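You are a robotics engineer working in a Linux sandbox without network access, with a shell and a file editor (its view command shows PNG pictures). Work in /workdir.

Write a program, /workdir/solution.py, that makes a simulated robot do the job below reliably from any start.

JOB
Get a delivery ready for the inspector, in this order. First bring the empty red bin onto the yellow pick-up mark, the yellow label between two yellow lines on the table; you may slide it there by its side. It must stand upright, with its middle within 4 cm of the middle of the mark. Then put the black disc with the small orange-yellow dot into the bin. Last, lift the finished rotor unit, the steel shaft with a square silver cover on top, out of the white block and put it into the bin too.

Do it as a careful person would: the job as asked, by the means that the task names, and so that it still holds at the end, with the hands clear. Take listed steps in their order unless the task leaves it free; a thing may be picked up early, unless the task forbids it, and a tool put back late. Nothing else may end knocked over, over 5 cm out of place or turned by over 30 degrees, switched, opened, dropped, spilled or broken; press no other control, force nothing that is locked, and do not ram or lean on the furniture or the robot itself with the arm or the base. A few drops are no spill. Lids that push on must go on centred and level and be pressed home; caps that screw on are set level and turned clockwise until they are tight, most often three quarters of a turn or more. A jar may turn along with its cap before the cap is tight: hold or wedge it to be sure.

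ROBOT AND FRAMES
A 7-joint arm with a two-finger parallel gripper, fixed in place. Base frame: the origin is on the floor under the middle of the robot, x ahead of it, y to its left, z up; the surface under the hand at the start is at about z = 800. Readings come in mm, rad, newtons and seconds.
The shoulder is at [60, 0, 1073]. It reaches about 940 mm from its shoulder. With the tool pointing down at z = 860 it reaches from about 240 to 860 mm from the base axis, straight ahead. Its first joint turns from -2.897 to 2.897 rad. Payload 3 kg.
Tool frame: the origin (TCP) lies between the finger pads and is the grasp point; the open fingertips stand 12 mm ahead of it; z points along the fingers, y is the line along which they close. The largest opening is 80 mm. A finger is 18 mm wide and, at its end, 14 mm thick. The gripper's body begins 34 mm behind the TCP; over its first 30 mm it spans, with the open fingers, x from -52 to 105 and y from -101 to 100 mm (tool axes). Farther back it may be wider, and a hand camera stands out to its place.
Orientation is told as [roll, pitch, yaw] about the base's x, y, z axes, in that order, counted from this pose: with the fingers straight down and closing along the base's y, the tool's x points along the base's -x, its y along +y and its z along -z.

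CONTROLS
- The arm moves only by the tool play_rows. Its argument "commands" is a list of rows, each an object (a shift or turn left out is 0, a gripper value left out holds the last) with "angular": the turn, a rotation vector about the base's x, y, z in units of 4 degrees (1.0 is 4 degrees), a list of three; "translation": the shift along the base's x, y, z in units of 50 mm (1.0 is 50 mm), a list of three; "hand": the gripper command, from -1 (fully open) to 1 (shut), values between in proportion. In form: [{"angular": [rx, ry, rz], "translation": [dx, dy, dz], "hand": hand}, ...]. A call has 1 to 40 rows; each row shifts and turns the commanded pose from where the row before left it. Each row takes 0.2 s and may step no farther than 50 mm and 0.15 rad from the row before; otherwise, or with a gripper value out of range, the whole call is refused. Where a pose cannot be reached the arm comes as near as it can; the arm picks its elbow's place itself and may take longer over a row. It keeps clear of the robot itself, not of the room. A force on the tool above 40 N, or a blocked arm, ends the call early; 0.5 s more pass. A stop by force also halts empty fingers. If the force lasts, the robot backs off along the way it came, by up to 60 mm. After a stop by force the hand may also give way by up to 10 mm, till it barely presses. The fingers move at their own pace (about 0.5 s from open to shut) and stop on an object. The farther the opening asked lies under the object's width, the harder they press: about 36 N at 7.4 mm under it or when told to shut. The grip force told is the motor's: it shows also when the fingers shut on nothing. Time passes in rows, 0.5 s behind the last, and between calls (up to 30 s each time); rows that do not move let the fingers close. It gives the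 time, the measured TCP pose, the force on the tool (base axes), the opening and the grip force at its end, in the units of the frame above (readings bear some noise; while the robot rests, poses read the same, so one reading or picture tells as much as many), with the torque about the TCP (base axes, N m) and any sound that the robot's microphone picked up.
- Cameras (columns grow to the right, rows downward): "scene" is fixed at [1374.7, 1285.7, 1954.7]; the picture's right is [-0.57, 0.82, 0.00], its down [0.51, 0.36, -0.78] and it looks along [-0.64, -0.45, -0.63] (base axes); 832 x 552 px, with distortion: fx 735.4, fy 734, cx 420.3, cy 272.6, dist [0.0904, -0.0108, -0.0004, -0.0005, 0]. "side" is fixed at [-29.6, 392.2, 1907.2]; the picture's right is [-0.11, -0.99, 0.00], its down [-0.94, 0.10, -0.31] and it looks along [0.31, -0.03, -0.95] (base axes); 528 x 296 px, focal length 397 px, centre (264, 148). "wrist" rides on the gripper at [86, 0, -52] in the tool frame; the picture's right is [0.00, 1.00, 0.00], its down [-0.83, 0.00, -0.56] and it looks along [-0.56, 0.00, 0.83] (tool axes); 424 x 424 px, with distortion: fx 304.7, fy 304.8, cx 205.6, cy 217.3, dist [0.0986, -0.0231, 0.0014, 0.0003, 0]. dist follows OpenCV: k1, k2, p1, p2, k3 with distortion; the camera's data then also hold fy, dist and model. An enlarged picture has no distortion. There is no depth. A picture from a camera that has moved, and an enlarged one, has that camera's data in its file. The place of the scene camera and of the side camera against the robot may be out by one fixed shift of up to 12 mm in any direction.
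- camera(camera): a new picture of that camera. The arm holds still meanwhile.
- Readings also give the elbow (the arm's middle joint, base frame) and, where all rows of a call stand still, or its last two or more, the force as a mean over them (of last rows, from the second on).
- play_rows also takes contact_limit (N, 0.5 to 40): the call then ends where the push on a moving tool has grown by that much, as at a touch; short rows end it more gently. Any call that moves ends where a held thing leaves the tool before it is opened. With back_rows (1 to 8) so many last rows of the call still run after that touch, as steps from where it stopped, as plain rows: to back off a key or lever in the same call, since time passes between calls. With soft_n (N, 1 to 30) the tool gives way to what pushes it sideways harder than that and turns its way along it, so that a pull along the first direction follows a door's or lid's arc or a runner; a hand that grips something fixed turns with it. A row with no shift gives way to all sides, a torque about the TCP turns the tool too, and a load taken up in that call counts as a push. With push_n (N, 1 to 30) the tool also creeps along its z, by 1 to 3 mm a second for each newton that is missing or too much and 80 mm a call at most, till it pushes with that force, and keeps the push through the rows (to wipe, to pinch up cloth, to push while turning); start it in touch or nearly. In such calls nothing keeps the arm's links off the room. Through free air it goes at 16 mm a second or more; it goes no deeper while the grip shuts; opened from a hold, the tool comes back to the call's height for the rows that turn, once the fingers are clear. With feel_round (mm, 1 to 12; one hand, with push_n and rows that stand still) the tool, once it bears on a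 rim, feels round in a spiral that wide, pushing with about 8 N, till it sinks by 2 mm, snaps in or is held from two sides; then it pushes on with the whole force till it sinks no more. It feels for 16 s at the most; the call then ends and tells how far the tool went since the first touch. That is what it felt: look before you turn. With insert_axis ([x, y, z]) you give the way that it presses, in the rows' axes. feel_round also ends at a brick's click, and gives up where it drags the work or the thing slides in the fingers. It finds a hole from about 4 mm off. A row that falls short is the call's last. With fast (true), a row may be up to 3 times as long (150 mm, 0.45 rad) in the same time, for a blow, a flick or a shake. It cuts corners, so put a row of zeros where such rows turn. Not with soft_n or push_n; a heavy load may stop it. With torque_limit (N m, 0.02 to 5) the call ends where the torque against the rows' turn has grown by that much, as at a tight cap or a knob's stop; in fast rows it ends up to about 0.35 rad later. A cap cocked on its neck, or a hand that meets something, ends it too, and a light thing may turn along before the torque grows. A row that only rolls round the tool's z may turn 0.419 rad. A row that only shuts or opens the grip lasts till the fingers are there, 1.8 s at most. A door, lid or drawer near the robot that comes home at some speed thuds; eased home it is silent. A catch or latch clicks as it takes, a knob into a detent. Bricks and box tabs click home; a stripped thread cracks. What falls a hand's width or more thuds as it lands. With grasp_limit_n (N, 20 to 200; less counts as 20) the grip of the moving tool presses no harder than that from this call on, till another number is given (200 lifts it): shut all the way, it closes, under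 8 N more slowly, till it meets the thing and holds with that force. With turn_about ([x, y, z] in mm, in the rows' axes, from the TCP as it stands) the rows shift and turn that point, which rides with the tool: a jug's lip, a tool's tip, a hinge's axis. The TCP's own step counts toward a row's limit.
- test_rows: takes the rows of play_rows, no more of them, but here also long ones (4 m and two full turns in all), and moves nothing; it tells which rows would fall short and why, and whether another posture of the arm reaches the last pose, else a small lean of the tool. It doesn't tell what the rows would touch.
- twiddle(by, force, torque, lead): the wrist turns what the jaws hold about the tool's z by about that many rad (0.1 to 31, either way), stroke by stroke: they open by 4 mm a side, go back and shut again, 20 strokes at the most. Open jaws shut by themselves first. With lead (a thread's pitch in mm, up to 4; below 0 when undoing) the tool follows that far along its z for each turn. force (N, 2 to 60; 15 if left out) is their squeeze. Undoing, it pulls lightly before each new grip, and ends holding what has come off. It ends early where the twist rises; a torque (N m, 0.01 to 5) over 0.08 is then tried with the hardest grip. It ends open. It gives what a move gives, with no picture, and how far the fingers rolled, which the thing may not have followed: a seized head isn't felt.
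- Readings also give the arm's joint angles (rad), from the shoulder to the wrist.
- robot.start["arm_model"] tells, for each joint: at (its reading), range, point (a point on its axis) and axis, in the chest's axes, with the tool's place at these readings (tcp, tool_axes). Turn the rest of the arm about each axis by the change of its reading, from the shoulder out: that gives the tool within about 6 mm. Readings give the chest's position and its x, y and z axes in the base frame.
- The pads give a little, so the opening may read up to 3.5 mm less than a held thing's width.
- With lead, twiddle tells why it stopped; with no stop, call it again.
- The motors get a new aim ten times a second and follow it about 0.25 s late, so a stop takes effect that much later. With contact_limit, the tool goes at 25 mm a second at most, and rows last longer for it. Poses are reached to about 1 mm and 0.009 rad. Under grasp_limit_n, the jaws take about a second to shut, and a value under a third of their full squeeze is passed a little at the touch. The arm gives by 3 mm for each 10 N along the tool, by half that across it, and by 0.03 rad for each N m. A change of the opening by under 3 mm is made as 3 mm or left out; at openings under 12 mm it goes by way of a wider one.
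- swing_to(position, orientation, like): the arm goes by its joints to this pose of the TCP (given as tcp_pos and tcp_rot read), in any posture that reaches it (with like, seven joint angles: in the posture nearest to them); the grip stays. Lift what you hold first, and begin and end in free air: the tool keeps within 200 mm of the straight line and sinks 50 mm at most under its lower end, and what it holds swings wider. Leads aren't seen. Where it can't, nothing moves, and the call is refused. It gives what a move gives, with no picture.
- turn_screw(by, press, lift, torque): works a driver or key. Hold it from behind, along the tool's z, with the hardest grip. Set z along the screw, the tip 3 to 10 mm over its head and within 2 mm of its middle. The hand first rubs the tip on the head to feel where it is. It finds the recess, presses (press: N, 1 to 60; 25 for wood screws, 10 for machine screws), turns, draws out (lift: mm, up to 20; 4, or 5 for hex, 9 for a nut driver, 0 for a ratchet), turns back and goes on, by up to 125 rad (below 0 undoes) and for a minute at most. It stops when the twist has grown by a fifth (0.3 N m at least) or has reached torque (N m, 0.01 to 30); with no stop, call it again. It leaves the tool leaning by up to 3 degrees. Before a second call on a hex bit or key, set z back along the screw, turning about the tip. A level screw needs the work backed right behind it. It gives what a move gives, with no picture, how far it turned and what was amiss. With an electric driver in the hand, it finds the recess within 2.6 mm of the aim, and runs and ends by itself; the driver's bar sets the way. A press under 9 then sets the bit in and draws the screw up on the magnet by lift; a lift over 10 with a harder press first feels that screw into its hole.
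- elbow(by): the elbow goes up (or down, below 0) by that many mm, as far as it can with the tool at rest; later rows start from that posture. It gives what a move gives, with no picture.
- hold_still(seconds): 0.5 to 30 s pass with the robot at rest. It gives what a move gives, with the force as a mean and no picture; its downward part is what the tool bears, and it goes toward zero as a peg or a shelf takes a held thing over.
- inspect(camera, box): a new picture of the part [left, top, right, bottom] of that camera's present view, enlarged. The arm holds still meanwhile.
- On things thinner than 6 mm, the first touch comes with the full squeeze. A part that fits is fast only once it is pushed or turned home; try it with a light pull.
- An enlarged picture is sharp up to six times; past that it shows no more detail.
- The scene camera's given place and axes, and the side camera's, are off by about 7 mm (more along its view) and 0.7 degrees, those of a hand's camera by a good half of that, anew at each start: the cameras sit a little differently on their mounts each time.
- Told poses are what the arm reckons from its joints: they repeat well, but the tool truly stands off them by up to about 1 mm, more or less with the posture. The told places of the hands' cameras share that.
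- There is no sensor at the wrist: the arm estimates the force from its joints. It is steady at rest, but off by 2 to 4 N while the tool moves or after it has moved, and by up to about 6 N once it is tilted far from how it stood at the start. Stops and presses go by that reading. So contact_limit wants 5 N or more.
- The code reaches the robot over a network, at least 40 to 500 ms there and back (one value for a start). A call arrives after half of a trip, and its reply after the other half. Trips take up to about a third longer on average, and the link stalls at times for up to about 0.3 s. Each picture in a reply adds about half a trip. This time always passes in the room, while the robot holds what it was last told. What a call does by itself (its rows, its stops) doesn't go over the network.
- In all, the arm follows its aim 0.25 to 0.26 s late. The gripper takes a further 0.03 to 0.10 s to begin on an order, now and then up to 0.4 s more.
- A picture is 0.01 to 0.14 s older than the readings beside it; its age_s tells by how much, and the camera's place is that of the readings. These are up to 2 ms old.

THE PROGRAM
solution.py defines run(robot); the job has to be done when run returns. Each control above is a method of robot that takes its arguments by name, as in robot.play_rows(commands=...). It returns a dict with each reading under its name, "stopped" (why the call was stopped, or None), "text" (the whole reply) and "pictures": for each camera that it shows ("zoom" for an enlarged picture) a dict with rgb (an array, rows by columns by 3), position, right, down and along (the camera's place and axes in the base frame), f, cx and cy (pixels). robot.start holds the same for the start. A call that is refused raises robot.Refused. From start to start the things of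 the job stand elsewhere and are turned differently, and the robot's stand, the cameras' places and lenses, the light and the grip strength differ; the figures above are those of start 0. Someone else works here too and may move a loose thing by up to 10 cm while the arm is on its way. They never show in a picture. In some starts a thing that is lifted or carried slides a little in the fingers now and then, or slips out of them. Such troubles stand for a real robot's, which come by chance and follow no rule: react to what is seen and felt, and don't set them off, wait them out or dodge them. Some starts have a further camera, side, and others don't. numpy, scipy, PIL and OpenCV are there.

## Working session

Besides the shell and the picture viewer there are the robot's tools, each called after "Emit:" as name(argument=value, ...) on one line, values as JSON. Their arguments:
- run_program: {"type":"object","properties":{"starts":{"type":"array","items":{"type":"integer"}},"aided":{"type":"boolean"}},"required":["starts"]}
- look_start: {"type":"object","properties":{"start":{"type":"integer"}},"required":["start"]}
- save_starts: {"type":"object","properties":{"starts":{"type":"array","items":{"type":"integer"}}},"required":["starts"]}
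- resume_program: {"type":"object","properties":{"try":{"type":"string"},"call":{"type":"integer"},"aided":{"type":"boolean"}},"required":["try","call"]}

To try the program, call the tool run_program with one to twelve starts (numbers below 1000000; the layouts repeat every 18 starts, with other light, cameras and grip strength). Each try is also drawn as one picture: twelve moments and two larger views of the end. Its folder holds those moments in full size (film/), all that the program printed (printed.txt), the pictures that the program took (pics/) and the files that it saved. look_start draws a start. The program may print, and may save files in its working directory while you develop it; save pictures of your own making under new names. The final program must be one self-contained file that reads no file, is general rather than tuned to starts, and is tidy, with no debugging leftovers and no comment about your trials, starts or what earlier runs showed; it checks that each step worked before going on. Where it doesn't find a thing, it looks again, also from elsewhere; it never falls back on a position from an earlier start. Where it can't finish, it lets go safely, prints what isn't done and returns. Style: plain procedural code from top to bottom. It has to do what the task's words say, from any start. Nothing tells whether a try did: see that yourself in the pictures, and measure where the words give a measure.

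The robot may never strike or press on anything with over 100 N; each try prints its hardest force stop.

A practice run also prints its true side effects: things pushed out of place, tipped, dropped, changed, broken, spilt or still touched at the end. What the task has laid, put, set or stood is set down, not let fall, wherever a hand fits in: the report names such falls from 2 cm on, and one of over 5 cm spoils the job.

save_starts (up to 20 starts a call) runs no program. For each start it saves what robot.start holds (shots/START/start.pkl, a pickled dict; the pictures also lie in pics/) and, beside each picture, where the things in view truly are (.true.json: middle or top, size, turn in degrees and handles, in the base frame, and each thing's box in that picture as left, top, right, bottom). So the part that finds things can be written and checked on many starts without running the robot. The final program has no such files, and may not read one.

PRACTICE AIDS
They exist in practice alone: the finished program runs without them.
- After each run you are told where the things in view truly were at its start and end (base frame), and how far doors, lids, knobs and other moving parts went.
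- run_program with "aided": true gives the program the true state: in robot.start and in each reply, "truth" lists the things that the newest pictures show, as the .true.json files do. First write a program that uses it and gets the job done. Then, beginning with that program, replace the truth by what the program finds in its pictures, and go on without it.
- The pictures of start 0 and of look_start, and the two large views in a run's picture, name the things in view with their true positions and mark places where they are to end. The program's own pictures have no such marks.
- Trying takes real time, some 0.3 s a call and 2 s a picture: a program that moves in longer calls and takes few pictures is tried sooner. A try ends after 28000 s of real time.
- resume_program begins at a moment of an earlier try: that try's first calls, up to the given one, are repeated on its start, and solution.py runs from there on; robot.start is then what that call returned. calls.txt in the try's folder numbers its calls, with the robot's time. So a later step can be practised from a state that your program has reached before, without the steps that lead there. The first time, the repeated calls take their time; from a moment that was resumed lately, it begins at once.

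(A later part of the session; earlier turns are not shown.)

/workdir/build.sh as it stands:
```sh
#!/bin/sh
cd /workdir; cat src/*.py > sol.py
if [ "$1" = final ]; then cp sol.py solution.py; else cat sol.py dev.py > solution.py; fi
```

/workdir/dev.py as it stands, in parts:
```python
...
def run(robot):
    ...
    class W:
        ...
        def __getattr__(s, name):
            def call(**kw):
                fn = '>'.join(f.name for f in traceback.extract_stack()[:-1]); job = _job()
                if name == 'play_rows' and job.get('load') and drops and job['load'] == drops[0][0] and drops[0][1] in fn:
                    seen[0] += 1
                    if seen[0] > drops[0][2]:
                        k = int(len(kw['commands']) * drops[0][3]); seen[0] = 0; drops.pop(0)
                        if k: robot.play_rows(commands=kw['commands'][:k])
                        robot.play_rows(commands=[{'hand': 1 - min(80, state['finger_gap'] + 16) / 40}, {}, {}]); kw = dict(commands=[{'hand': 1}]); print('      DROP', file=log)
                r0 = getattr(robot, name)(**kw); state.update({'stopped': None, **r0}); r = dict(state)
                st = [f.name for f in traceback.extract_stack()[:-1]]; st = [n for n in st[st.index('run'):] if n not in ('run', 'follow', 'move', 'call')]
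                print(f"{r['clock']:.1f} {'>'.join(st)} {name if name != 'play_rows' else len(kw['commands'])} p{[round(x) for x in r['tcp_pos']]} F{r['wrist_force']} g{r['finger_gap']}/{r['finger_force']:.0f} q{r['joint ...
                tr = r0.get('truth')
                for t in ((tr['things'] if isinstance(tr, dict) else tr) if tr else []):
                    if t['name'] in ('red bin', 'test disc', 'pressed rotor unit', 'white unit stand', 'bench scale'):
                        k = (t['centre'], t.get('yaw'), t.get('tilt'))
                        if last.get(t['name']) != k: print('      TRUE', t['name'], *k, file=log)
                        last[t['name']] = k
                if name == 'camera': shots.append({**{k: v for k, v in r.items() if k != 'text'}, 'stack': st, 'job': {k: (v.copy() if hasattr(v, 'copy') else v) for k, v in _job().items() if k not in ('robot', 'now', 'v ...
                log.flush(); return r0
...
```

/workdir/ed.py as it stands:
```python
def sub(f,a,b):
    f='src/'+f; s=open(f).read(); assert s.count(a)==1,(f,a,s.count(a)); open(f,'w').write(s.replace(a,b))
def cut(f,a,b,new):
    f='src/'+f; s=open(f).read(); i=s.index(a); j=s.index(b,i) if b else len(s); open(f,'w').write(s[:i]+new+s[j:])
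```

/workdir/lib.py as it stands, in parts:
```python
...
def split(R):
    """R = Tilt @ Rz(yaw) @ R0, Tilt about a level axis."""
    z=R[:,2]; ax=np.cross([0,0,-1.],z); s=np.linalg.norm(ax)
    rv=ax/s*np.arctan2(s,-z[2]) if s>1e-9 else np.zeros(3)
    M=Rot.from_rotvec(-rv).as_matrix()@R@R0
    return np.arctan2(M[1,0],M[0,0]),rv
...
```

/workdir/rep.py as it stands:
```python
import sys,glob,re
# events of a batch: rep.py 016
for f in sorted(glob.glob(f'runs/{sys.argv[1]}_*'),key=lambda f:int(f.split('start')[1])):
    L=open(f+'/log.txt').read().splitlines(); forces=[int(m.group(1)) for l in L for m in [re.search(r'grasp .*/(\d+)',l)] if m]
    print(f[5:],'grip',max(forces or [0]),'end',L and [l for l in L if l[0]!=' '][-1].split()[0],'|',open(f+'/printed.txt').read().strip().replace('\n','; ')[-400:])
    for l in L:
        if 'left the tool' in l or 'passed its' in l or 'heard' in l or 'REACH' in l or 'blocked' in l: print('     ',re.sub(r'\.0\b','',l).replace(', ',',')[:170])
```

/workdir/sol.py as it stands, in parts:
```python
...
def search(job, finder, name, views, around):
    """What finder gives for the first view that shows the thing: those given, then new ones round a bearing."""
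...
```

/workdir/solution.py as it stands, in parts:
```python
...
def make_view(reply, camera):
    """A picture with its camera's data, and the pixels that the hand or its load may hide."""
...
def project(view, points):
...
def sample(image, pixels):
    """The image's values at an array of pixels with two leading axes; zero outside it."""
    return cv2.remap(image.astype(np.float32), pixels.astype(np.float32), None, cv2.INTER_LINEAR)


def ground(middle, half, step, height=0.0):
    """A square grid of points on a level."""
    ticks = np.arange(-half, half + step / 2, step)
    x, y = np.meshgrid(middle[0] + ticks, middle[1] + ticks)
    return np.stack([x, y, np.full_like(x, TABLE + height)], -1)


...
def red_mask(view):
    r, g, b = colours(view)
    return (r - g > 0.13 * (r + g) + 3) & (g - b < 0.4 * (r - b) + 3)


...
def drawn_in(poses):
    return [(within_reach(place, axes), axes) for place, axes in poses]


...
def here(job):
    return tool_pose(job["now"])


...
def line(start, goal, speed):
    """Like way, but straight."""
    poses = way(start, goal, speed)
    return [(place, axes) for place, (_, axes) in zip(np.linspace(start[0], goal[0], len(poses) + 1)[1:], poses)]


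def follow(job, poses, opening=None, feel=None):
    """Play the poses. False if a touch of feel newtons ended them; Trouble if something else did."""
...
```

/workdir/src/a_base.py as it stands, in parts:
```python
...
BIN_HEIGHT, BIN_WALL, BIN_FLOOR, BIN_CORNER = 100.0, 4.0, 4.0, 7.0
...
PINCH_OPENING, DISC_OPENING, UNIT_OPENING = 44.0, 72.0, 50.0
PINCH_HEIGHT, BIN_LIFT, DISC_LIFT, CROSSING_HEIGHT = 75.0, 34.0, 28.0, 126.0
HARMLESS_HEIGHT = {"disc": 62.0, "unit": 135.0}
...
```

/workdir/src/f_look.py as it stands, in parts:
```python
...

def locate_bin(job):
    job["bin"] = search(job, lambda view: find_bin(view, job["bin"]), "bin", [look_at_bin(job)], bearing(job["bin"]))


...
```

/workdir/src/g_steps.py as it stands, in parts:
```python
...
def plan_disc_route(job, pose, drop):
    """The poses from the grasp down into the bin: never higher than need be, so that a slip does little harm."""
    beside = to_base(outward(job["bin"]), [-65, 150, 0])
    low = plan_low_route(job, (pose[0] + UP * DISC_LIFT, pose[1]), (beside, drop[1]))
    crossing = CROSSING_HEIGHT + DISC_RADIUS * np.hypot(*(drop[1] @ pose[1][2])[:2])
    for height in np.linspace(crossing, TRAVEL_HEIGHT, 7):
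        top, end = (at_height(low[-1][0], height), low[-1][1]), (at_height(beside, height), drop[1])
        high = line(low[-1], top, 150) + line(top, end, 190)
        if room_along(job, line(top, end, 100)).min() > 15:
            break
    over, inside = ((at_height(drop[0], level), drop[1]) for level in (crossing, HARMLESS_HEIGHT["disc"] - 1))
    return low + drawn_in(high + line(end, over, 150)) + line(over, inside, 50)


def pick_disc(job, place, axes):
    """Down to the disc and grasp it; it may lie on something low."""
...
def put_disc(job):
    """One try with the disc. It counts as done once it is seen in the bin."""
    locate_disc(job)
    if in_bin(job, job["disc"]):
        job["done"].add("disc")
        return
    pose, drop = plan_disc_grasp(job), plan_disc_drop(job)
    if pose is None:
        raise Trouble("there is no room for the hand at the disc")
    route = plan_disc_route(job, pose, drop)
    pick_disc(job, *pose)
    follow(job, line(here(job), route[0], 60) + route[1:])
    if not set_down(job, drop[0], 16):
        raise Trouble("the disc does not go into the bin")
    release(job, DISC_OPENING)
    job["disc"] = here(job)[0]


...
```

Emit:
run_program(starts=[54,55,56,57,58,59,60,61,62,63,64,65], aided=true)

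```text
start 54: the program ran to its end; ended at 144 s after 64 calls; force stops 0; side effects: none; picture: runs/032_start54/film.png
truly, at the start (base frame, mm): red bin middle [327.0, 630.0, 850.0], turned -42.0 degrees; yellow pick-up mark top [546.0, 603.0, 800.0], turned -45.0 degrees; test disc middle [211.0, 284.0, 806.0], turned 129.0 degrees; pressed rotor unit middle [110.0, 635.0, 886.0], turned -45.0 degrees; back cover of the pressed unit middle [110.0, 635.0, 949.0], turned to 0.0 degrees (shut 0.0, open 360.0); white unit stand middle [110.0, 635.0, 834.0], turned -45.0 degrees
truly, at the end (base frame, mm): red bin middle [548.0, 602.0, 850.0], turned -46.0 degrees; yellow pick-up mark top [546.0, 603.0, 800.0], turned -45.0 degrees; test disc middle [530.0, 623.0, 810.0], turned 85.0 degrees; pressed rotor unit middle [553.0, 582.0, 831.0], turned -143.0 degrees; arbor press ram middle [643.0, 361.0, 1123.0], slid to 0.0 (shut 0.0, open 39.0); arbor press lever middle [680.0, 333.0, 1228.0], turned to -0.0 degrees (shut 0.0, open 90.0); back cover of the pressed unit middle [597.0, 624.0, 846.0], turned to 4.5 degrees (shut 0.0, open 360.0)
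truly, parts that move: back cover of the pressed unit turns from 0 (shut) to 360 (open) degrees: 0 at the start, 0 to 4.5 on the way, 4.5 at the end; arbor press ram slides from 0 (shut) to 39 (open) mm: 0 at the start, 0 to 0 on the way, 0 at the end; arbor press lever turns from 0 (shut) to 90 (open) degrees: -0 at the start, -0 to -0 on the way, -0 at the end; red emergency stop slides from 0 (shut) to 8 (open) mm: 0 at the start, 0 to 0 on the way, 0 at the end; press power switch turns from 0 (shut) to 90 (open) degrees: 90 at the start, 90 to 90 on the way, 90 at the end; counter reset button slides from 0 (shut) to 4 (open) mm: -0 at the start, -0 to -0 on the way, -0 at the end; press button slides from 0 (shut) to 4 (open) mm: -0 at the start, -0 to -0 on the way, -0 at the end; back button slides from 0 (shut) to 4 (open) mm: -0 at the start, -0 to -0 on the way, -0 at the end
Done: the bin is on the mark, with the disc and the unit in it.

start 55: the program ran to its end; ended at 216 s after 94 calls; force stops 0; side effects: none; picture: runs/032_start55/film.png
truly, at the start (base frame, mm): red bin middle [676.0, 140.0, 850.0], turned -6.0 degrees; yellow pick-up mark top [812.0, -10.0, 800.0], turned -90.0 degrees; test disc middle [422.0, 553.0, 806.0], turned 146.0 degrees; pressed rotor unit middle [527.0, 424.0, 886.0], turned -90.0 degrees; back cover of the pressed unit middle [527.0, 424.0, 949.0], turned to 0.0 degrees (shut 0.0, open 360.0); white unit stand middle [527.0, 424.0, 834.0], turned -90.0 degrees; red emergency stop middle [665.0, 395.0, 858.0], slid to 0.0 (shut 0.0, open 8.0); press power switch middle [626.0, 450.0, 844.0], turned to 90.0 degrees (shut 0.0, open 90.0)
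truly, at the end (base frame, mm): red bin middle [813.0, -13.0, 850.0], turned -89.0 degrees; yellow pick-up mark top [812.0, -10.0, 800.0], turned -90.0 degrees; test disc middle [815.0, 17.0, 810.0], turned 74.0 degrees; pressed rotor unit middle [801.0, -35.0, 831.0], turned -170.0 degrees; arbor press ram middle [710.0, -250.0, 1123.0], slid to 0.0 (shut 0.0, open 39.0); back cover of the pressed unit middle [863.0, -35.0, 846.0], turned to 0.9 degrees (shut 0.0, open 360.0); bench scale middle [460.0, -91.0, 809.0], turned -90.0 degrees
truly, parts that move: back cover of the pressed unit turns from 0 (shut) to 360 (open) degrees: 0 at the start, -1 to 1.1 on the way, 0.9 at the end; red emergency stop slides from 0 (shut) to 8 (open) mm: 0 at the start, 0 to 0 on the way, 0 at the end; press power switch turns from 0 (shut) to 90 (open) degrees: 90 at the start, 90 to 90 on the way, 90 at the end; arbor press ram slides from 0 (shut) to 39 (open) mm: 0 at the start, 0 to 0 on the way, 0 at the end; counter reset button slides from 0 (shut) to 4 (open) mm: -0 at the start, -0 to -0 on the way, -0 at the end; bench scale tare button slides from 0 (shut) to 2 (open) mm: -0 at the start, -0 to -0 on the way, -0 at the end; back button slides from 0 (shut) to 4 (open) mm: -0 at the start, -0 to -0 on the way, -0 at the end; press button slides from 0 (shut) to 4 (open) mm: -0 at the start, -0 to -0 on the way, -0 at the end
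Trouble: the fingers missed the disc.
Trouble: the disc slipped out of the fingers.
Done: the bin is on the mark, with the disc and the unit in it.

start 56: the program ran to its end; ended at 179 s after 76 calls; force stops 0; side effects: none; picture: runs/032_start56/film.png
truly, at the start (base frame, mm): red bin middle [306.0, 552.0, 850.0], turned -120.0 degrees; yellow pick-up mark top [617.0, 602.0, 800.0], turned -45.0 degrees; test disc middle [25.0, 611.0, 806.0], turned 136.0 degrees; pressed rotor unit middle [144.0, 672.0, 886.0], turned -45.0 degrees; arbor press ram middle [714.0, 361.0, 1123.0], slid to 0.0 (shut 0.0, open 39.0); arbor press lever middle [751.0, 333.0, 1228.0], turned to -0.0 degrees (shut 0.0, open 90.0); bench scale tare button middle [438.0, 161.0, 819.0], slid to -0.0 (shut 0.0, open 2.0); bench scale middle [460.0, 261.0, 809.0], turned -45.0 degrees
truly, at the end (base frame, mm): red bin middle [598.0, 587.0, 850.0], turned -44.0 degrees; yellow pick-up mark top [617.0, 602.0, 800.0], turned -45.0 degrees; test disc middle [579.0, 608.0, 810.0], turned 46.0 degrees; pressed rotor unit middle [603.0, 565.0, 831.0], turned -156.0 degrees; arbor press ram middle [714.0, 361.0, 1123.0], slid to 0.0 (shut 0.0, open 39.0); arbor press lever middle [751.0, 333.0, 1228.0], turned to -0.0 degrees (shut 0.0, open 90.0); back cover of the pressed unit middle [646.0, 608.0, 846.0], turned to 8.0 degrees (shut 0.0, open 360.0); bench scale middle [460.0, 261.0, 809.0], turned -45.0 degrees
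truly, parts that move: arbor press ram slides from 0 (shut) to 39 (open) mm: 0 at the start, 0 to 0 on the way, 0 at the end; arbor press lever turns from 0 (shut) to 90 (open) degrees: -0 at the start, -0 to -0 on the way, -0 at the end; bench scale tare button slides from 0 (shut) to 2 (open) mm: -0 at the start, -0 to -0 on the way, -0 at the end; back cover of the pressed unit turns from 0 (shut) to 360 (open) degrees: 0 at the start, 0 to 8 on the way, 8 at the end; red emergency stop slides from 0 (shut) to 8 (open) mm: 0 at the start, 0 to 0 on the way, 0 at the end; press power switch turns from 0 (shut) to 90 (open) degrees: 90 at the start, 90 to 90 on the way, 90 at the end; counter reset button slides from 0 (shut) to 4 (open) mm: -0 at the start, -0 to -0 on the way, -0 at the end; press button slides from 0 (shut) to 4 (open) mm: -0 at the start, -0 to -0 on the way, -0 at the end
Trouble: the fingers missed the bin's wall.
Done: the bin is on the mark, with the disc and the unit in it.

start 57: the program ran to its end; ended at 155 s after 69 calls; force stops 0; side effects: none; picture: runs/032_start57/film.png
truly, at the start (base frame, mm): red bin middle [313.0, 281.0, 850.0], turned 178.0 degrees; yellow pick-up mark top [581.0, 567.0, 800.0], turned -45.0 degrees; test disc middle [83.0, 429.0, 806.0], turned -174.0 degrees; pressed rotor unit middle [206.0, 539.0, 886.0], turned -45.0 degrees; arbor press ram middle [679.0, 325.0, 1123.0], slid to 0.0 (shut 0.0, open 39.0); arbor press lever middle [715.0, 298.0, 1228.0], turned to -0.0 degrees (shut 0.0, open 90.0); bench scale middle [523.0, 127.0, 809.0], turned -45.0 degrees; bench scale tare button middle [501.0, 28.0, 819.0], slid to -0.0 (shut 0.0, open 2.0); back cover of the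 pressed unit middle [206.0, 539.0, 949.0], turned to 0.0 degrees (shut 0.0, open 360.0)
truly, at the end (base frame, mm): red bin middle [583.0, 567.0, 850.0], turned 135.0 degrees; yellow pick-up mark top [581.0, 567.0, 800.0], turned -45.0 degrees; test disc middle [563.0, 590.0, 810.0], turned 127.0 degrees; pressed rotor unit middle [587.0, 548.0, 831.0], turned -141.0 degrees; arbor press ram middle [679.0, 325.0, 1123.0], slid to 0.0 (shut 0.0, open 39.0); arbor press lever middle [715.0, 298.0, 1228.0], turned to -0.0 degrees (shut 0.0, open 90.0); back cover of the pressed unit middle [631.0, 590.0, 846.0], turned to 4.1 degrees (shut 0.0, open 360.0)
truly, parts that move: arbor press ram slides from 0 (shut) to 39 (open) mm: 0 at the start, 0 to 0 on the way, 0 at the end; arbor press lever turns from 0 (shut) to 90 (open) degrees: -0 at the start, -0 to -0 on the way, -0 at the end; bench scale tare button slides from 0 (shut) to 2 (open) mm: -0 at the start, -0 to -0 on the way, -0 at the end; back cover of the pressed unit turns from 0 (shut) to 360 (open) degrees: 0 at the start, 0 to 4.1 on the way, 4.1 at the end; red emergency stop slides from 0 (shut) to 8 (open) mm: 0 at the start, 0 to 0 on the way, 0 at the end; press power switch turns from 0 (shut) to 90 (open) degrees: 90 at the start, 90 to 90 on the way, 90 at the end; counter reset button slides from 0 (shut) to 4 (open) mm: -0 at the start, -0 to -0 on the way, -0 at the end; gauge measure button slides from 0 (shut) to 4 (open) mm: -0 at the start, -0 to -0 on the way, -0 at the end
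Done: the bin is on the mark, with the disc and the unit in it.

start 58: the program ran to its end; ended at 151 s after 66 calls; force stops 0; side effects: none; picture: runs/032_start58/film.png
truly, at the start (base frame, mm): red bin middle [396.0, 246.0, 850.0], turned -15.0 degrees; yellow pick-up mark top [812.0, 40.0, 800.0], turned -90.0 degrees; test disc middle [396.0, 580.0, 806.0], turned 13.0 degrees; pressed rotor unit middle [527.0, 472.0, 886.0], turned -90.0 degrees; back cover of the pressed unit middle [527.0, 472.0, 949.0], turned to 0.0 degrees (shut 0.0, open 360.0); white unit stand middle [527.0, 472.0, 834.0], turned -90.0 degrees
truly, at the end (base frame, mm): red bin middle [810.0, 39.0, 850.0], turned -90.0 degrees; yellow pick-up mark top [812.0, 40.0, 800.0], turned -90.0 degrees; test disc middle [811.0, 70.0, 810.0], turned -63.0 degrees; pressed rotor unit middle [797.0, 20.0, 831.0], turned -177.0 degrees; arbor press ram middle [710.0, -200.0, 1123.0], slid to 0.0 (shut 0.0, open 39.0); arbor press lever middle [716.0, -245.0, 1228.0], turned to -0.0 degrees (shut 0.0, open 90.0); back cover of the pressed unit middle [858.0, 20.0, 846.0], turned to 2.3 degrees (shut 0.0, open 360.0); bench scale middle [460.0, -43.0, 809.0], turned -90.0 degrees
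truly, parts that move: back cover of the pressed unit turns from 0 (shut) to 360 (open) degrees: 0 at the start, -0.1 to 2.3 on the way, 2.3 at the end; bench scale tare button slides from 0 (shut) to 2 (open) mm: -0 at the start, -0 to -0 on the way, -0 at the end; red emergency stop slides from 0 (shut) to 8 (open) mm: 0 at the start, 0 to 0 on the way, 0 at the end; arbor press ram slides from 0 (shut) to 39 (open) mm: 0 at the start, 0 to 0 on the way, 0 at the end; arbor press lever turns from 0 (shut) to 90 (open) degrees: -0 at the start, -0 to -0 on the way, -0 at the end; press button slides from 0 (shut) to 4 (open) mm: -0 at the start, -0 to -0 on the way, -0 at the end; back button slides from 0 (shut) to 4 (open) mm: -0 at the start, -0 to -0 on the way, -0 at the end; counter reset button slides from 0 (shut) to 4 (open) mm: -0 at the start, -0 to -0 on the way, -0 at the end
Done: the bin is on the mark, with the disc and the unit in it.

start 59: the program ran to its end; ended at 169 s after 69 calls; force stops 0; side effects: none; picture: runs/032_start59/film.png
truly, at the start (base frame, mm): red bin middle [475.0, 412.0, 850.0], turned 11.0 degrees; yellow pick-up mark top [617.0, 602.0, 800.0], turned -45.0 degrees; test disc middle [187.0, 491.0, 806.0], turned 134.0 degrees; pressed rotor unit middle [268.0, 548.0, 886.0], turned -45.0 degrees; back cover of the pressed unit middle [268.0, 548.0, 949.0], turned to 0.0 degrees (shut 0.0, open 360.0); white unit stand middle [268.0, 548.0, 834.0], turned -45.0 degrees; red emergency stop middle [226.0, 785.0, 858.0], slid to 0.0 (shut 0.0, open 8.0); arbor press ram middle [714.0, 361.0, 1123.0], slid to 0.0 (shut 0.0, open 39.0)
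truly, at the end (base frame, mm): red bin middle [598.0, 586.0, 850.0], turned -44.0 degrees; yellow pick-up mark top [617.0, 602.0, 800.0], turned -45.0 degrees; test disc middle [578.0, 609.0, 810.0], turned 46.0 degrees; pressed rotor unit middle [604.0, 563.0, 831.0], turned -138.0 degrees; arbor press ram middle [714.0, 361.0, 1123.0], slid to 0.0 (shut 0.0, open 39.0); arbor press lever middle [751.0, 333.0, 1228.0], turned to -0.0 degrees (shut 0.0, open 90.0); back cover of the pressed unit middle [647.0, 607.0, 846.0], turned to 3.7 degrees (shut 0.0, open 360.0); white unit stand middle [268.0, 548.0, 834.0], turned -45.0 degrees
truly, parts that move: back cover of the pressed unit turns from 0 (shut) to 360 (open) degrees: 0 at the start, 0 to 3.7 on the way, 3.7 at the end; red emergency stop slides from 0 (shut) to 8 (open) mm: 0 at the start, 0 to 0 on the way, 0 at the end; arbor press ram slides from 0 (shut) to 39 (open) mm: 0 at the start, 0 to 0 on the way, 0 at the end; arbor press lever turns from 0 (shut) to 90 (open) degrees: -0 at the start, -0 to -0 on the way, -0 at the end; balancer lid turns from 0 (shut) to 95 (open) degrees: -0 at the start, -0 to -0 on the way, -0 at the end; balancer spindle turns from 0 (shut) to 360 (open) degrees: 0 at the start, 0 to 0 on the way, 0 at the end; balancer power switch turns from 0 (shut) to 90 (open) degrees: 0 at the start, 0 to 0 on the way, 0 at the end; press power switch turns from 0 (shut) to 90 (open) degrees: 90 at the start, 90 to 90 on the way, 90 at the end
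Done: the bin is on the mark, with the disc and the unit in it.

start 60: the program ran to its end; ended at 174 s after 69 calls; force stops 0; side effects: none; picture: runs/032_start60/film.png
truly, at the start (base frame, mm): red bin middle [470.0, 557.0, 850.0], turned -146.0 degrees; yellow pick-up mark top [581.0, 638.0, 800.0], turned -45.0 degrees; test disc middle [56.0, 590.0, 806.0], turned -107.0 degrees; pressed rotor unit middle [217.0, 599.0, 886.0], turned -45.0 degrees; back cover of the pressed unit middle [217.0, 599.0, 949.0], turned to 0.0 degrees (shut 0.0, open 360.0); white unit stand middle [217.0, 599.0, 834.0], turned -45.0 degrees
truly, at the end (base frame, mm): red bin middle [560.0, 617.0, 850.0], turned -44.0 degrees; yellow pick-up mark top [581.0, 638.0, 800.0], turned -45.0 degrees; test disc middle [545.0, 644.0, 810.0], turned -167.0 degrees; pressed rotor unit middle [566.0, 598.0, 831.0], turned -116.0 degrees; arbor press ram middle [679.0, 396.0, 1123.0], slid to 0.0 (shut 0.0, open 39.0); arbor press lever middle [715.0, 368.0, 1228.0], turned to -0.0 degrees (shut 0.0, open 90.0); back cover of the pressed unit middle [608.0, 643.0, 846.0], turned to -0.9 degrees (shut 0.0, open 360.0); white unit stand middle [217.0, 599.0, 834.0], turned -45.0 degrees
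truly, parts that move: back cover of the pressed unit turns from 0 (shut) to 360 (open) degrees: 0 at the start, -3.9 to 0.1 on the way, -0.9 at the end; arbor press ram slides from 0 (shut) to 39 (open) mm: 0 at the start, 0 to 0 on the way, 0 at the end; arbor press lever turns from 0 (shut) to 90 (open) degrees: -0 at the start, -0 to -0 on the way, -0 at the end; red emergency stop slides from 0 (shut) to 8 (open) mm: 0 at the start, 0 to 0 on the way, 0 at the end; press power switch turns from 0 (shut) to 90 (open) degrees: 90 at the start, 90 to 90 on the way, 90 at the end; counter reset button slides from 0 (shut) to 4 (open) mm: -0 at the start, -0 to -0 on the way, -0 at the end; press button slides from 0 (shut) to 4 (open) mm: -0 at the start, -0 to -0 on the way, -0 at the end; back button slides from 0 (shut) to 4 (open) mm: -0 at the start, -0 to -0 on the way, -0 at the end
Done: the bin is on the mark, with the disc and the unit in it.

start 61: the program ran to its end; ended at 154 s after 67 calls; force stops 0; side effects: none; picture: runs/032_start61/film.png
truly, at the start (base frame, mm): red bin middle [281.0, 450.0, 850.0], turned -28.0 degrees; yellow pick-up mark top [581.0, 638.0, 800.0], turned -45.0 degrees; test disc middle [218.0, 633.0, 806.0], turned -7.0 degrees; pressed rotor unit middle [117.0, 699.0, 886.0], turned -45.0 degrees; back cover of the pressed unit middle [117.0, 699.0, 949.0], turned to 0.0 degrees (shut 0.0, open 360.0)
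truly, at the end (base frame, mm): red bin middle [568.0, 621.0, 850.0], turned -45.0 degrees; yellow pick-up mark top [581.0, 638.0, 800.0], turned -45.0 degrees; test disc middle [551.0, 643.0, 810.0], turned 173.0 degrees; pressed rotor unit middle [575.0, 601.0, 831.0], turned -134.0 degrees; arbor press ram middle [679.0, 396.0, 1123.0], slid to 0.0 (shut 0.0, open 39.0); arbor press lever middle [715.0, 368.0, 1228.0], turned to -0.0 degrees (shut 0.0, open 90.0); back cover of the pressed unit middle [618.0, 645.0, 846.0], turned to 2.8 degrees (shut 0.0, open 360.0); bench scale middle [433.0, 288.0, 809.0], turned -45.0 degrees
truly, parts that move: back cover of the pressed unit turns from 0 (shut) to 360 (open) degrees: 0 at the start, 0 to 4.7 on the way, 2.8 at the end; arbor press ram slides from 0 (shut) to 39 (open) mm: 0 at the start, 0 to 0 on the way, 0 at the end; bench scale tare button slides from 0 (shut) to 2 (open) mm: -0 at the start, -0 to -0 on the way, -0 at the end; red emergency stop slides from 0 (shut) to 8 (open) mm: 0 at the start, 0 to 0 on the way, 0 at the end; arbor press lever turns from 0 (shut) to 90 (open) degrees: -0 at the start, -0 to -0 on the way, -0 at the end; press power switch turns from 0 (shut) to 90 (open) degrees: 90 at the start, 90 to 90 on the way, 90 at the end; counter reset button slides from 0 (shut) to 4 (open) mm: -0 at the start, -0 to -0 on the way, -0 at the end; press button slides from 0 (shut) to 4 (open) mm: -0 at the start, -0 to -0 on the way, -0 at the end
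Done: the bin is on the mark, with the disc and the unit in it.

start 62: the program ran to its end; ended at 157 s after 69 calls; force stops 0; side effects: none; picture: runs/032_start62/film.png
truly, at the start (base frame, mm): red bin middle [295.0, 479.0, 850.0], turned 123.0 degrees; yellow pick-up mark top [510.0, 567.0, 800.0], turned -45.0 degrees; test disc middle [26.0, 494.0, 806.0], turned -125.0 degrees; pressed rotor unit middle [65.0, 610.0, 886.0], turned -45.0 degrees; back cover of the pressed unit middle [65.0, 610.0, 949.0], turned to 0.0 degrees (shut 0.0, open 360.0); white unit stand middle [65.0, 610.0, 834.0], turned -45.0 degrees; red emergency stop middle [120.0, 750.0, 858.0], slid to 0.0 (shut 0.0, open 8.0); press power switch middle [53.0, 761.0, 844.0], turned to 90.0 degrees (shut 0.0, open 90.0); counter reset button middle [15.0, 793.0, 839.0], slid to -0.0 (shut 0.0, open 4.0)
truly, at the end (base frame, mm): red bin middle [513.0, 570.0, 850.0], turned 135.0 degrees; yellow pick-up mark top [510.0, 567.0, 800.0], turned -45.0 degrees; test disc middle [494.0, 594.0, 810.0], turned 144.0 degrees; pressed rotor unit middle [520.0, 551.0, 831.0], turned -161.0 degrees; arbor press ram middle [608.0, 326.0, 1123.0], slid to 0.0 (shut 0.0, open 39.0); arbor press lever middle [644.0, 298.0, 1228.0], turned to -0.0 degrees (shut 0.0, open 90.0); back cover of the pressed unit middle [563.0, 594.0, 846.0], turned to 9.3 degrees (shut 0.0, open 360.0)
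truly, parts that move: back cover of the pressed unit turns from 0 (shut) to 360 (open) degrees: 0 at the start, 0 to 9.3 on the way, 9.3 at the end; red emergency stop slides from 0 (shut) to 8 (open) mm: 0 at the start, 0 to 0 on the way, 0 at the end; press power switch turns from 0 (shut) to 90 (open) degrees: 90 at the start, 90 to 90 on the way, 90 at the end; counter reset button slides from 0 (shut) to 4 (open) mm: -0 at the start, -0 to -0 on the way, -0 at the end; arbor press ram slides from 0 (shut) to 39 (open) mm: 0 at the start, 0 to 0 on the way, 0 at the end; arbor press lever turns from 0 (shut) to 90 (open) degrees: -0 at the start, -0 to -0 on the way, -0 at the end; bench scale tare button slides from 0 (shut) to 2 (open) mm: -0 at the start, -0 to -0 on the way, -0 at the end; press button slides from 0 (shut) to 4 (open) mm: -0 at the start, -0 to -0 on the way, -0 at the end
Done: the bin is on the mark, with the disc and the unit in it.

start 63: the program ran to its end; ended at 172 s after 71 calls; force stops 0; side effects: test disc was dropped, not set down; test disc was let fall 6 cm into its place; picture: runs/032_start63/film.png
truly, at the start (base frame, mm): red bin middle [371.0, 412.0, 850.0], turned -136.0 degrees; yellow pick-up mark top [616.0, 603.0, 800.0], turned -45.0 degrees; test disc middle [240.0, 332.0, 806.0], turned 146.0 degrees; pressed rotor unit middle [201.0, 576.0, 886.0], turned -45.0 degrees; back cover of the pressed unit middle [201.0, 576.0, 949.0], turned to 0.0 degrees (shut 0.0, open 360.0); white unit stand middle [201.0, 576.0, 834.0], turned -45.0 degrees; red emergency stop middle [226.0, 785.0, 858.0], slid to 0.0 (shut 0.0, open 8.0); press power switch middle [159.0, 796.0, 844.0],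 turned to 90.0 degrees (shut 0.0, open 90.0)
truly, at the end (base frame, mm): red bin middle [600.0, 588.0, 850.0], turned 136.0 degrees; yellow pick-up mark top [616.0, 603.0, 800.0], turned -45.0 degrees; test disc middle [582.0, 613.0, 810.0], turned 120.0 degrees; pressed rotor unit middle [605.0, 568.0, 831.0], turned -145.0 degrees; arbor press ram middle [714.0, 361.0, 1123.0], slid to 0.0 (shut 0.0, open 39.0); arbor press lever middle [750.0, 333.0, 1228.0], turned to -0.0 degrees (shut 0.0, open 90.0); back cover of the pressed unit middle [648.0, 612.0, 846.0], turned to 5.4 degrees (shut 0.0, open 360.0)
truly, parts that move: back cover of the pressed unit turns from 0 (shut) to 360 (open) degrees: 0 at the start, 0 to 5.4 on the way, 5.4 at the end; red emergency stop slides from 0 (shut) to 8 (open) mm: 0 at the start, 0 to 0 on the way, 0 at the end; press power switch turns from 0 (shut) to 90 (open) degrees: 90 at the start, 90 to 90 on the way, 90 at the end; arbor press ram slides from 0 (shut) to 39 (open) mm: 0 at the start, 0 to 0 on the way, 0 at the end; arbor press lever turns from 0 (shut) to 90 (open) degrees: -0 at the start, -0 to -0 on the way, -0 at the end; bench scale tare button slides from 0 (shut) to 2 (open) mm: -0 at the start, -0 to -0 on the way, -0 at the end; counter reset button slides from 0 (shut) to 4 (open) mm: -0 at the start, -0 to -0 on the way, -0 at the end; press button slides from 0 (shut) to 4 (open) mm: -0 at the start, -0 to -0 on the way, -0 at the end
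Trouble: the disc slipped out of the fingers.
Not done: the disc fell into the bin instead of being set down.

start 64: the program ran to its end; ended at 179 s after 77 calls; force stops 0; side effects: none; picture: runs/032_start64/film.png
truly, at the start (base frame, mm): red bin middle [271.0, 471.0, 850.0], turned -28.0 degrees; yellow pick-up mark top [581.0, 638.0, 800.0], turned -45.0 degrees; test disc middle [205.0, 631.0, 806.0], turned -60.0 degrees; pressed rotor unit middle [116.0, 699.0, 886.0], turned -45.0 degrees; back cover of the pressed unit middle [116.0, 699.0, 949.0], turned to 0.0 degrees (shut 0.0, open 360.0)
truly, at the end (base frame, mm): red bin middle [564.0, 620.0, 850.0], turned -45.0 degrees; yellow pick-up mark top [581.0, 638.0, 800.0], turned -45.0 degrees; test disc middle [542.0, 640.0, 810.0], turned 135.0 degrees; pressed rotor unit middle [568.0, 599.0, 831.0], turned -147.0 degrees; arbor press ram middle [679.0, 396.0, 1123.0], slid to 0.0 (shut 0.0, open 39.0); arbor press lever middle [715.0, 369.0, 1228.0], turned to -0.0 degrees (shut 0.0, open 90.0); back cover of the pressed unit middle [611.0, 643.0, 846.0], turned to 5.7 degrees (shut 0.0, open 360.0); bench scale middle [433.0, 288.0, 809.0], turned -45.0 degrees
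truly, parts that move: back cover of the pressed unit turns from 0 (shut) to 360 (open) degrees: 0 at the start, 0 to 5.7 on the way, 5.7 at the end; arbor press ram slides from 0 (shut) to 39 (open) mm: 0 at the start, 0 to 0 on the way, 0 at the end; bench scale tare button slides from 0 (shut) to 2 (open) mm: -0 at the start, -0 to -0 on the way, -0 at the end; red emergency stop slides from 0 (shut) to 8 (open) mm: 0 at the start, 0 to 0 on the way, 0 at the end; arbor press lever turns from 0 (shut) to 90 (open) degrees: -0 at the start, -0 to -0 on the way, -0 at the end; press power switch turns from 0 (shut) to 90 (open) degrees: 90 at the start, 90 to 90 on the way, 90 at the end; counter reset button slides from 0 (shut) to 4 (open) mm: -0 at the start, -0 to -0 on the way, -0 at the end; press button slides from 0 (shut) to 4 (open) mm: -0 at the start, -0 to -0 on the way, -0 at the end
Trouble: the fingers missed the bin's wall.
Done: the bin is on the mark, with the disc and the unit in it.

start 65: the program ran to its end; ended at 206 s after 94 calls; force stops 0; side effects: none; picture: runs/032_start65/film.png
truly, at the start (base frame, mm): red bin middle [310.0, 766.0, 850.0], turned -123.0 degrees; yellow pick-up mark top [546.0, 673.0, 800.0], turned -45.0 degrees; test disc middle [151.0, 459.0, 806.0], turned -71.0 degrees; pressed rotor unit middle [51.0, 765.0, 886.0], turned -45.0 degrees; back cover of the pressed unit middle [51.0, 765.0, 949.0], turned to 0.0 degrees (shut 0.0, open 360.0)
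truly, at the end (base frame, mm): red bin middle [529.0, 654.0, 850.0], turned 135.0 degrees; yellow pick-up mark top [546.0, 673.0, 800.0], turned -45.0 degrees; test disc middle [516.0, 679.0, 810.0], turned -131.0 degrees; pressed rotor unit middle [534.0, 633.0, 831.0], turned -156.0 degrees; arbor press ram middle [643.0, 431.0, 1123.0], slid to 0.0 (shut 0.0, open 39.0); arbor press lever middle [680.0, 404.0, 1228.0], turned to -0.0 degrees (shut 0.0, open 90.0); back cover of the pressed unit middle [578.0, 676.0, 846.0], turned to 7.8 degrees (shut 0.0, open 360.0); bench scale middle [368.0, 354.0, 809.0], turned -45.0 degrees
truly, parts that move: back cover of the pressed unit turns from 0 (shut) to 360 (open) degrees: 0 at the start, 0 to 7.8 on the way, 7.8 at the end; red emergency stop slides from 0 (shut) to 8 (open) mm: 0 at the start, 0 to 0 on the way, 0 at the end; arbor press ram slides from 0 (shut) to 39 (open) mm: 0 at the start, 0 to 0 on the way, 0 at the end; press power switch turns from 0 (shut) to 90 (open) degrees: 90 at the start, 90 to 90 on the way, 90 at the end; counter reset button slides from 0 (shut) to 4 (open) mm: -0 at the start, -0 to -0 on the way, -0 at the end; arbor press lever turns from 0 (shut) to 90 (open) degrees: -0 at the start, -0 to -0 on the way, -0 at the end; bench scale tare button slides from 0 (shut) to 2 (open) mm: -0 at the start, -0 to -0 on the way, -0 at the end; press button slides from 0 (shut) to 4 (open) mm: -0 at the start, -0 to -0 on the way, -0 at the end
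Trouble: the fingers met something above the bin's wall.
Done: the bin is on the mark, with the disc and the unit in it.
```

```bash
cd /workdir; python rep.py 032 | grep -v "^032" | cut -c1-170; python - <<'E'
import glob,re,ast
import numpy as np
from collections import Counter
out=[]
for f in sorted(glob.glob('/workdir/runs/0*/log.txt')):
    L=open(f).read().splitlines(); held=False; o=[]
    for l in L:
        if l[0]!=' ':
            m=re.search(r'p(\[.*?\])',l); g=re.search(r' g([\d.]+)/',l)
            if not m or not g: continue
            p=np.array(ast.literal_eval(m.group(1))); g=float(g.group(1))
            if 'bin>grasp' in l and g>1.5: held=True; o.append(f'|{round(p[2]-850)}')
            elif held and g<1: held=False; o.append('X')
            elif 'release' in l: held=False
        elif 'TRUE red bin' in l and held:
            q=np.array(ast.literal_eval(re.search(r'\[.*?\]',l).group())); o.append(f'{round(p[2]-q[2])}/{l.split()[-1]}')
    s=' '.join(o)
    if 'X' in s or re.search(r'(2[89]|[3-9]\d)/|/([3-9]|\d\d)',s): print(f.split('/')[-2],s)
    out.append(s)
print(sum(s.count('|') for s in out))
E
```

```text
      101.9 next_step>put_disc 40 p[378,308,842] F[0,0,-1.6] g0/16 q-0 row 7: the held thing left the tool; the commanded  
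      130.8 next_step>put_unit>lay_unit 12 p[622,584,880] F[0.4,-2.2,-7.4] g23.8/36 q-0.3   heard: thud
      128.2 next_step>put_unit>lay_unit 12 p[610,636,883] F[0.1,3.7,-6.7] g23.8/42 q-0.5   heard: thud
      81.8 next_step>put_disc 32 p[582,609,886] F[0.5,-0.3,1.3] g0/23 q-0 row 30: the held thing left the tool; the commande  
016_start11 |24 25/1 53/0 53/0 |25 25/0 53/0 53/0 53/0 |25 25/0 53/0 53/0 53/0 |24 24/0 26/1 25/1 24/0 |24 24/0 25/1 25/0 25/0 |24 24/0 26/1 24/0 24/0 |25 25/0 26/1 25/0 25/0 |25 25/0 26/1 27/1 25/0 |26 52/0 |25 25/0 26/1 27/1 24/0
016_start2 |25 27/1 35/12 34/10 35/4
021_start3 |25 25/0 28/1 25/0 25/0
028_start22 |26 26/0 27/1 28/1 26/0
029_start26 |25 52/0 52/0
030_start33 |25 25/0 27/1 52/0
030_start41 |24 24/0 27/1 53/0
032_start65 |25 26/1 26/1 25/0 |25 42/8 42/8 26/0
56
```

```bash
cd /workdir && python - <<'E'
from ed import *
sub('a_base.py','75.0, 34.0, 28.0, 126.0','75.0, 30.0, 28.0, 126.0')
sub('f_look.py','''def locate_bin(job):''','''def red_round_bin(job):
    """Where the fixed camera shows red on a grid round the bin."""
    view = make_view(job["robot"].camera(camera="scene"), "scene")
    return sample(red_mask(view), project(view, ground(job["bin"], 270, 5, BIN_HEIGHT / 2))) > 0.5


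def bin_has_stayed(job, red_before):
    """True if the fixed camera had the bin well in sight, and shows it nowhere else now."""
    fresh = red_round_bin(job) & ~ndimage.binary_dilation(red_before)
    return red_before.sum() > 900 and ndimage.binary_opening(fresh).sum() < 40


def locate_bin(job):''')
sub('g_steps.py','''    """The poses from the grasp down into the bin: never higher than need be, so that a slip does little harm."""''',
'''    """The poses along the table, over the wall and down into the bin; kept low, so that a slip does little harm."""''')
sub('g_steps.py','''    return low + drawn_in(high + line(end, over, 150)) + line(over, inside, 50)
''','''    return low, drawn_in(high + line(end, over, 190)), line(over, inside, 165)
''')
sub('g_steps.py','''    route = plan_disc_route(job, pose, drop)
    pick_disc(job, *pose)
    follow(job, line(here(job), route[0], 60) + route[1:])
''','''    (along, over, down), red = plan_disc_route(job, pose, drop), red_round_bin(job)
    pick_disc(job, *pose)
    follow(job, line(here(job), along[0], 60) + along[1:])
    follow(job, over + down if bin_has_stayed(job, red) else over)
''')
E
./build.sh; cat >> solution.py <<'E'
CROSSING_HEIGHT = 119.0
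_stayed = bin_has_stayed
def bin_has_stayed(job, b):
    n = red_round_bin(job); f = n & ~ndimage.binary_dilation(b); print('red', b.sum(), n.sum(), f.sum(), ndimage.binary_opening(f).sum())
    return b.sum() > 900 and ndimage.binary_opening(f).sum() < 40
def put_unit(job): job['done'].add('unit')
E
sed -i "s/if name == 'camera': shots/if name == 'camera' and kw['camera'] == 'wrist': shots/" solution.py dev.py; python -c "import solution"; grep -n "lay_unit>set_down" runs/03[02]*/log.txt | grep TOUCH | sed -E 's/.*p\[[0-9-]+, [0-9-]+, ([0-9]+)\].*/\1/' | sort -n | uniq -c | tr '\n' ' '
```

```text
      3 917       6 918       2 919       2 920       1 921 
```

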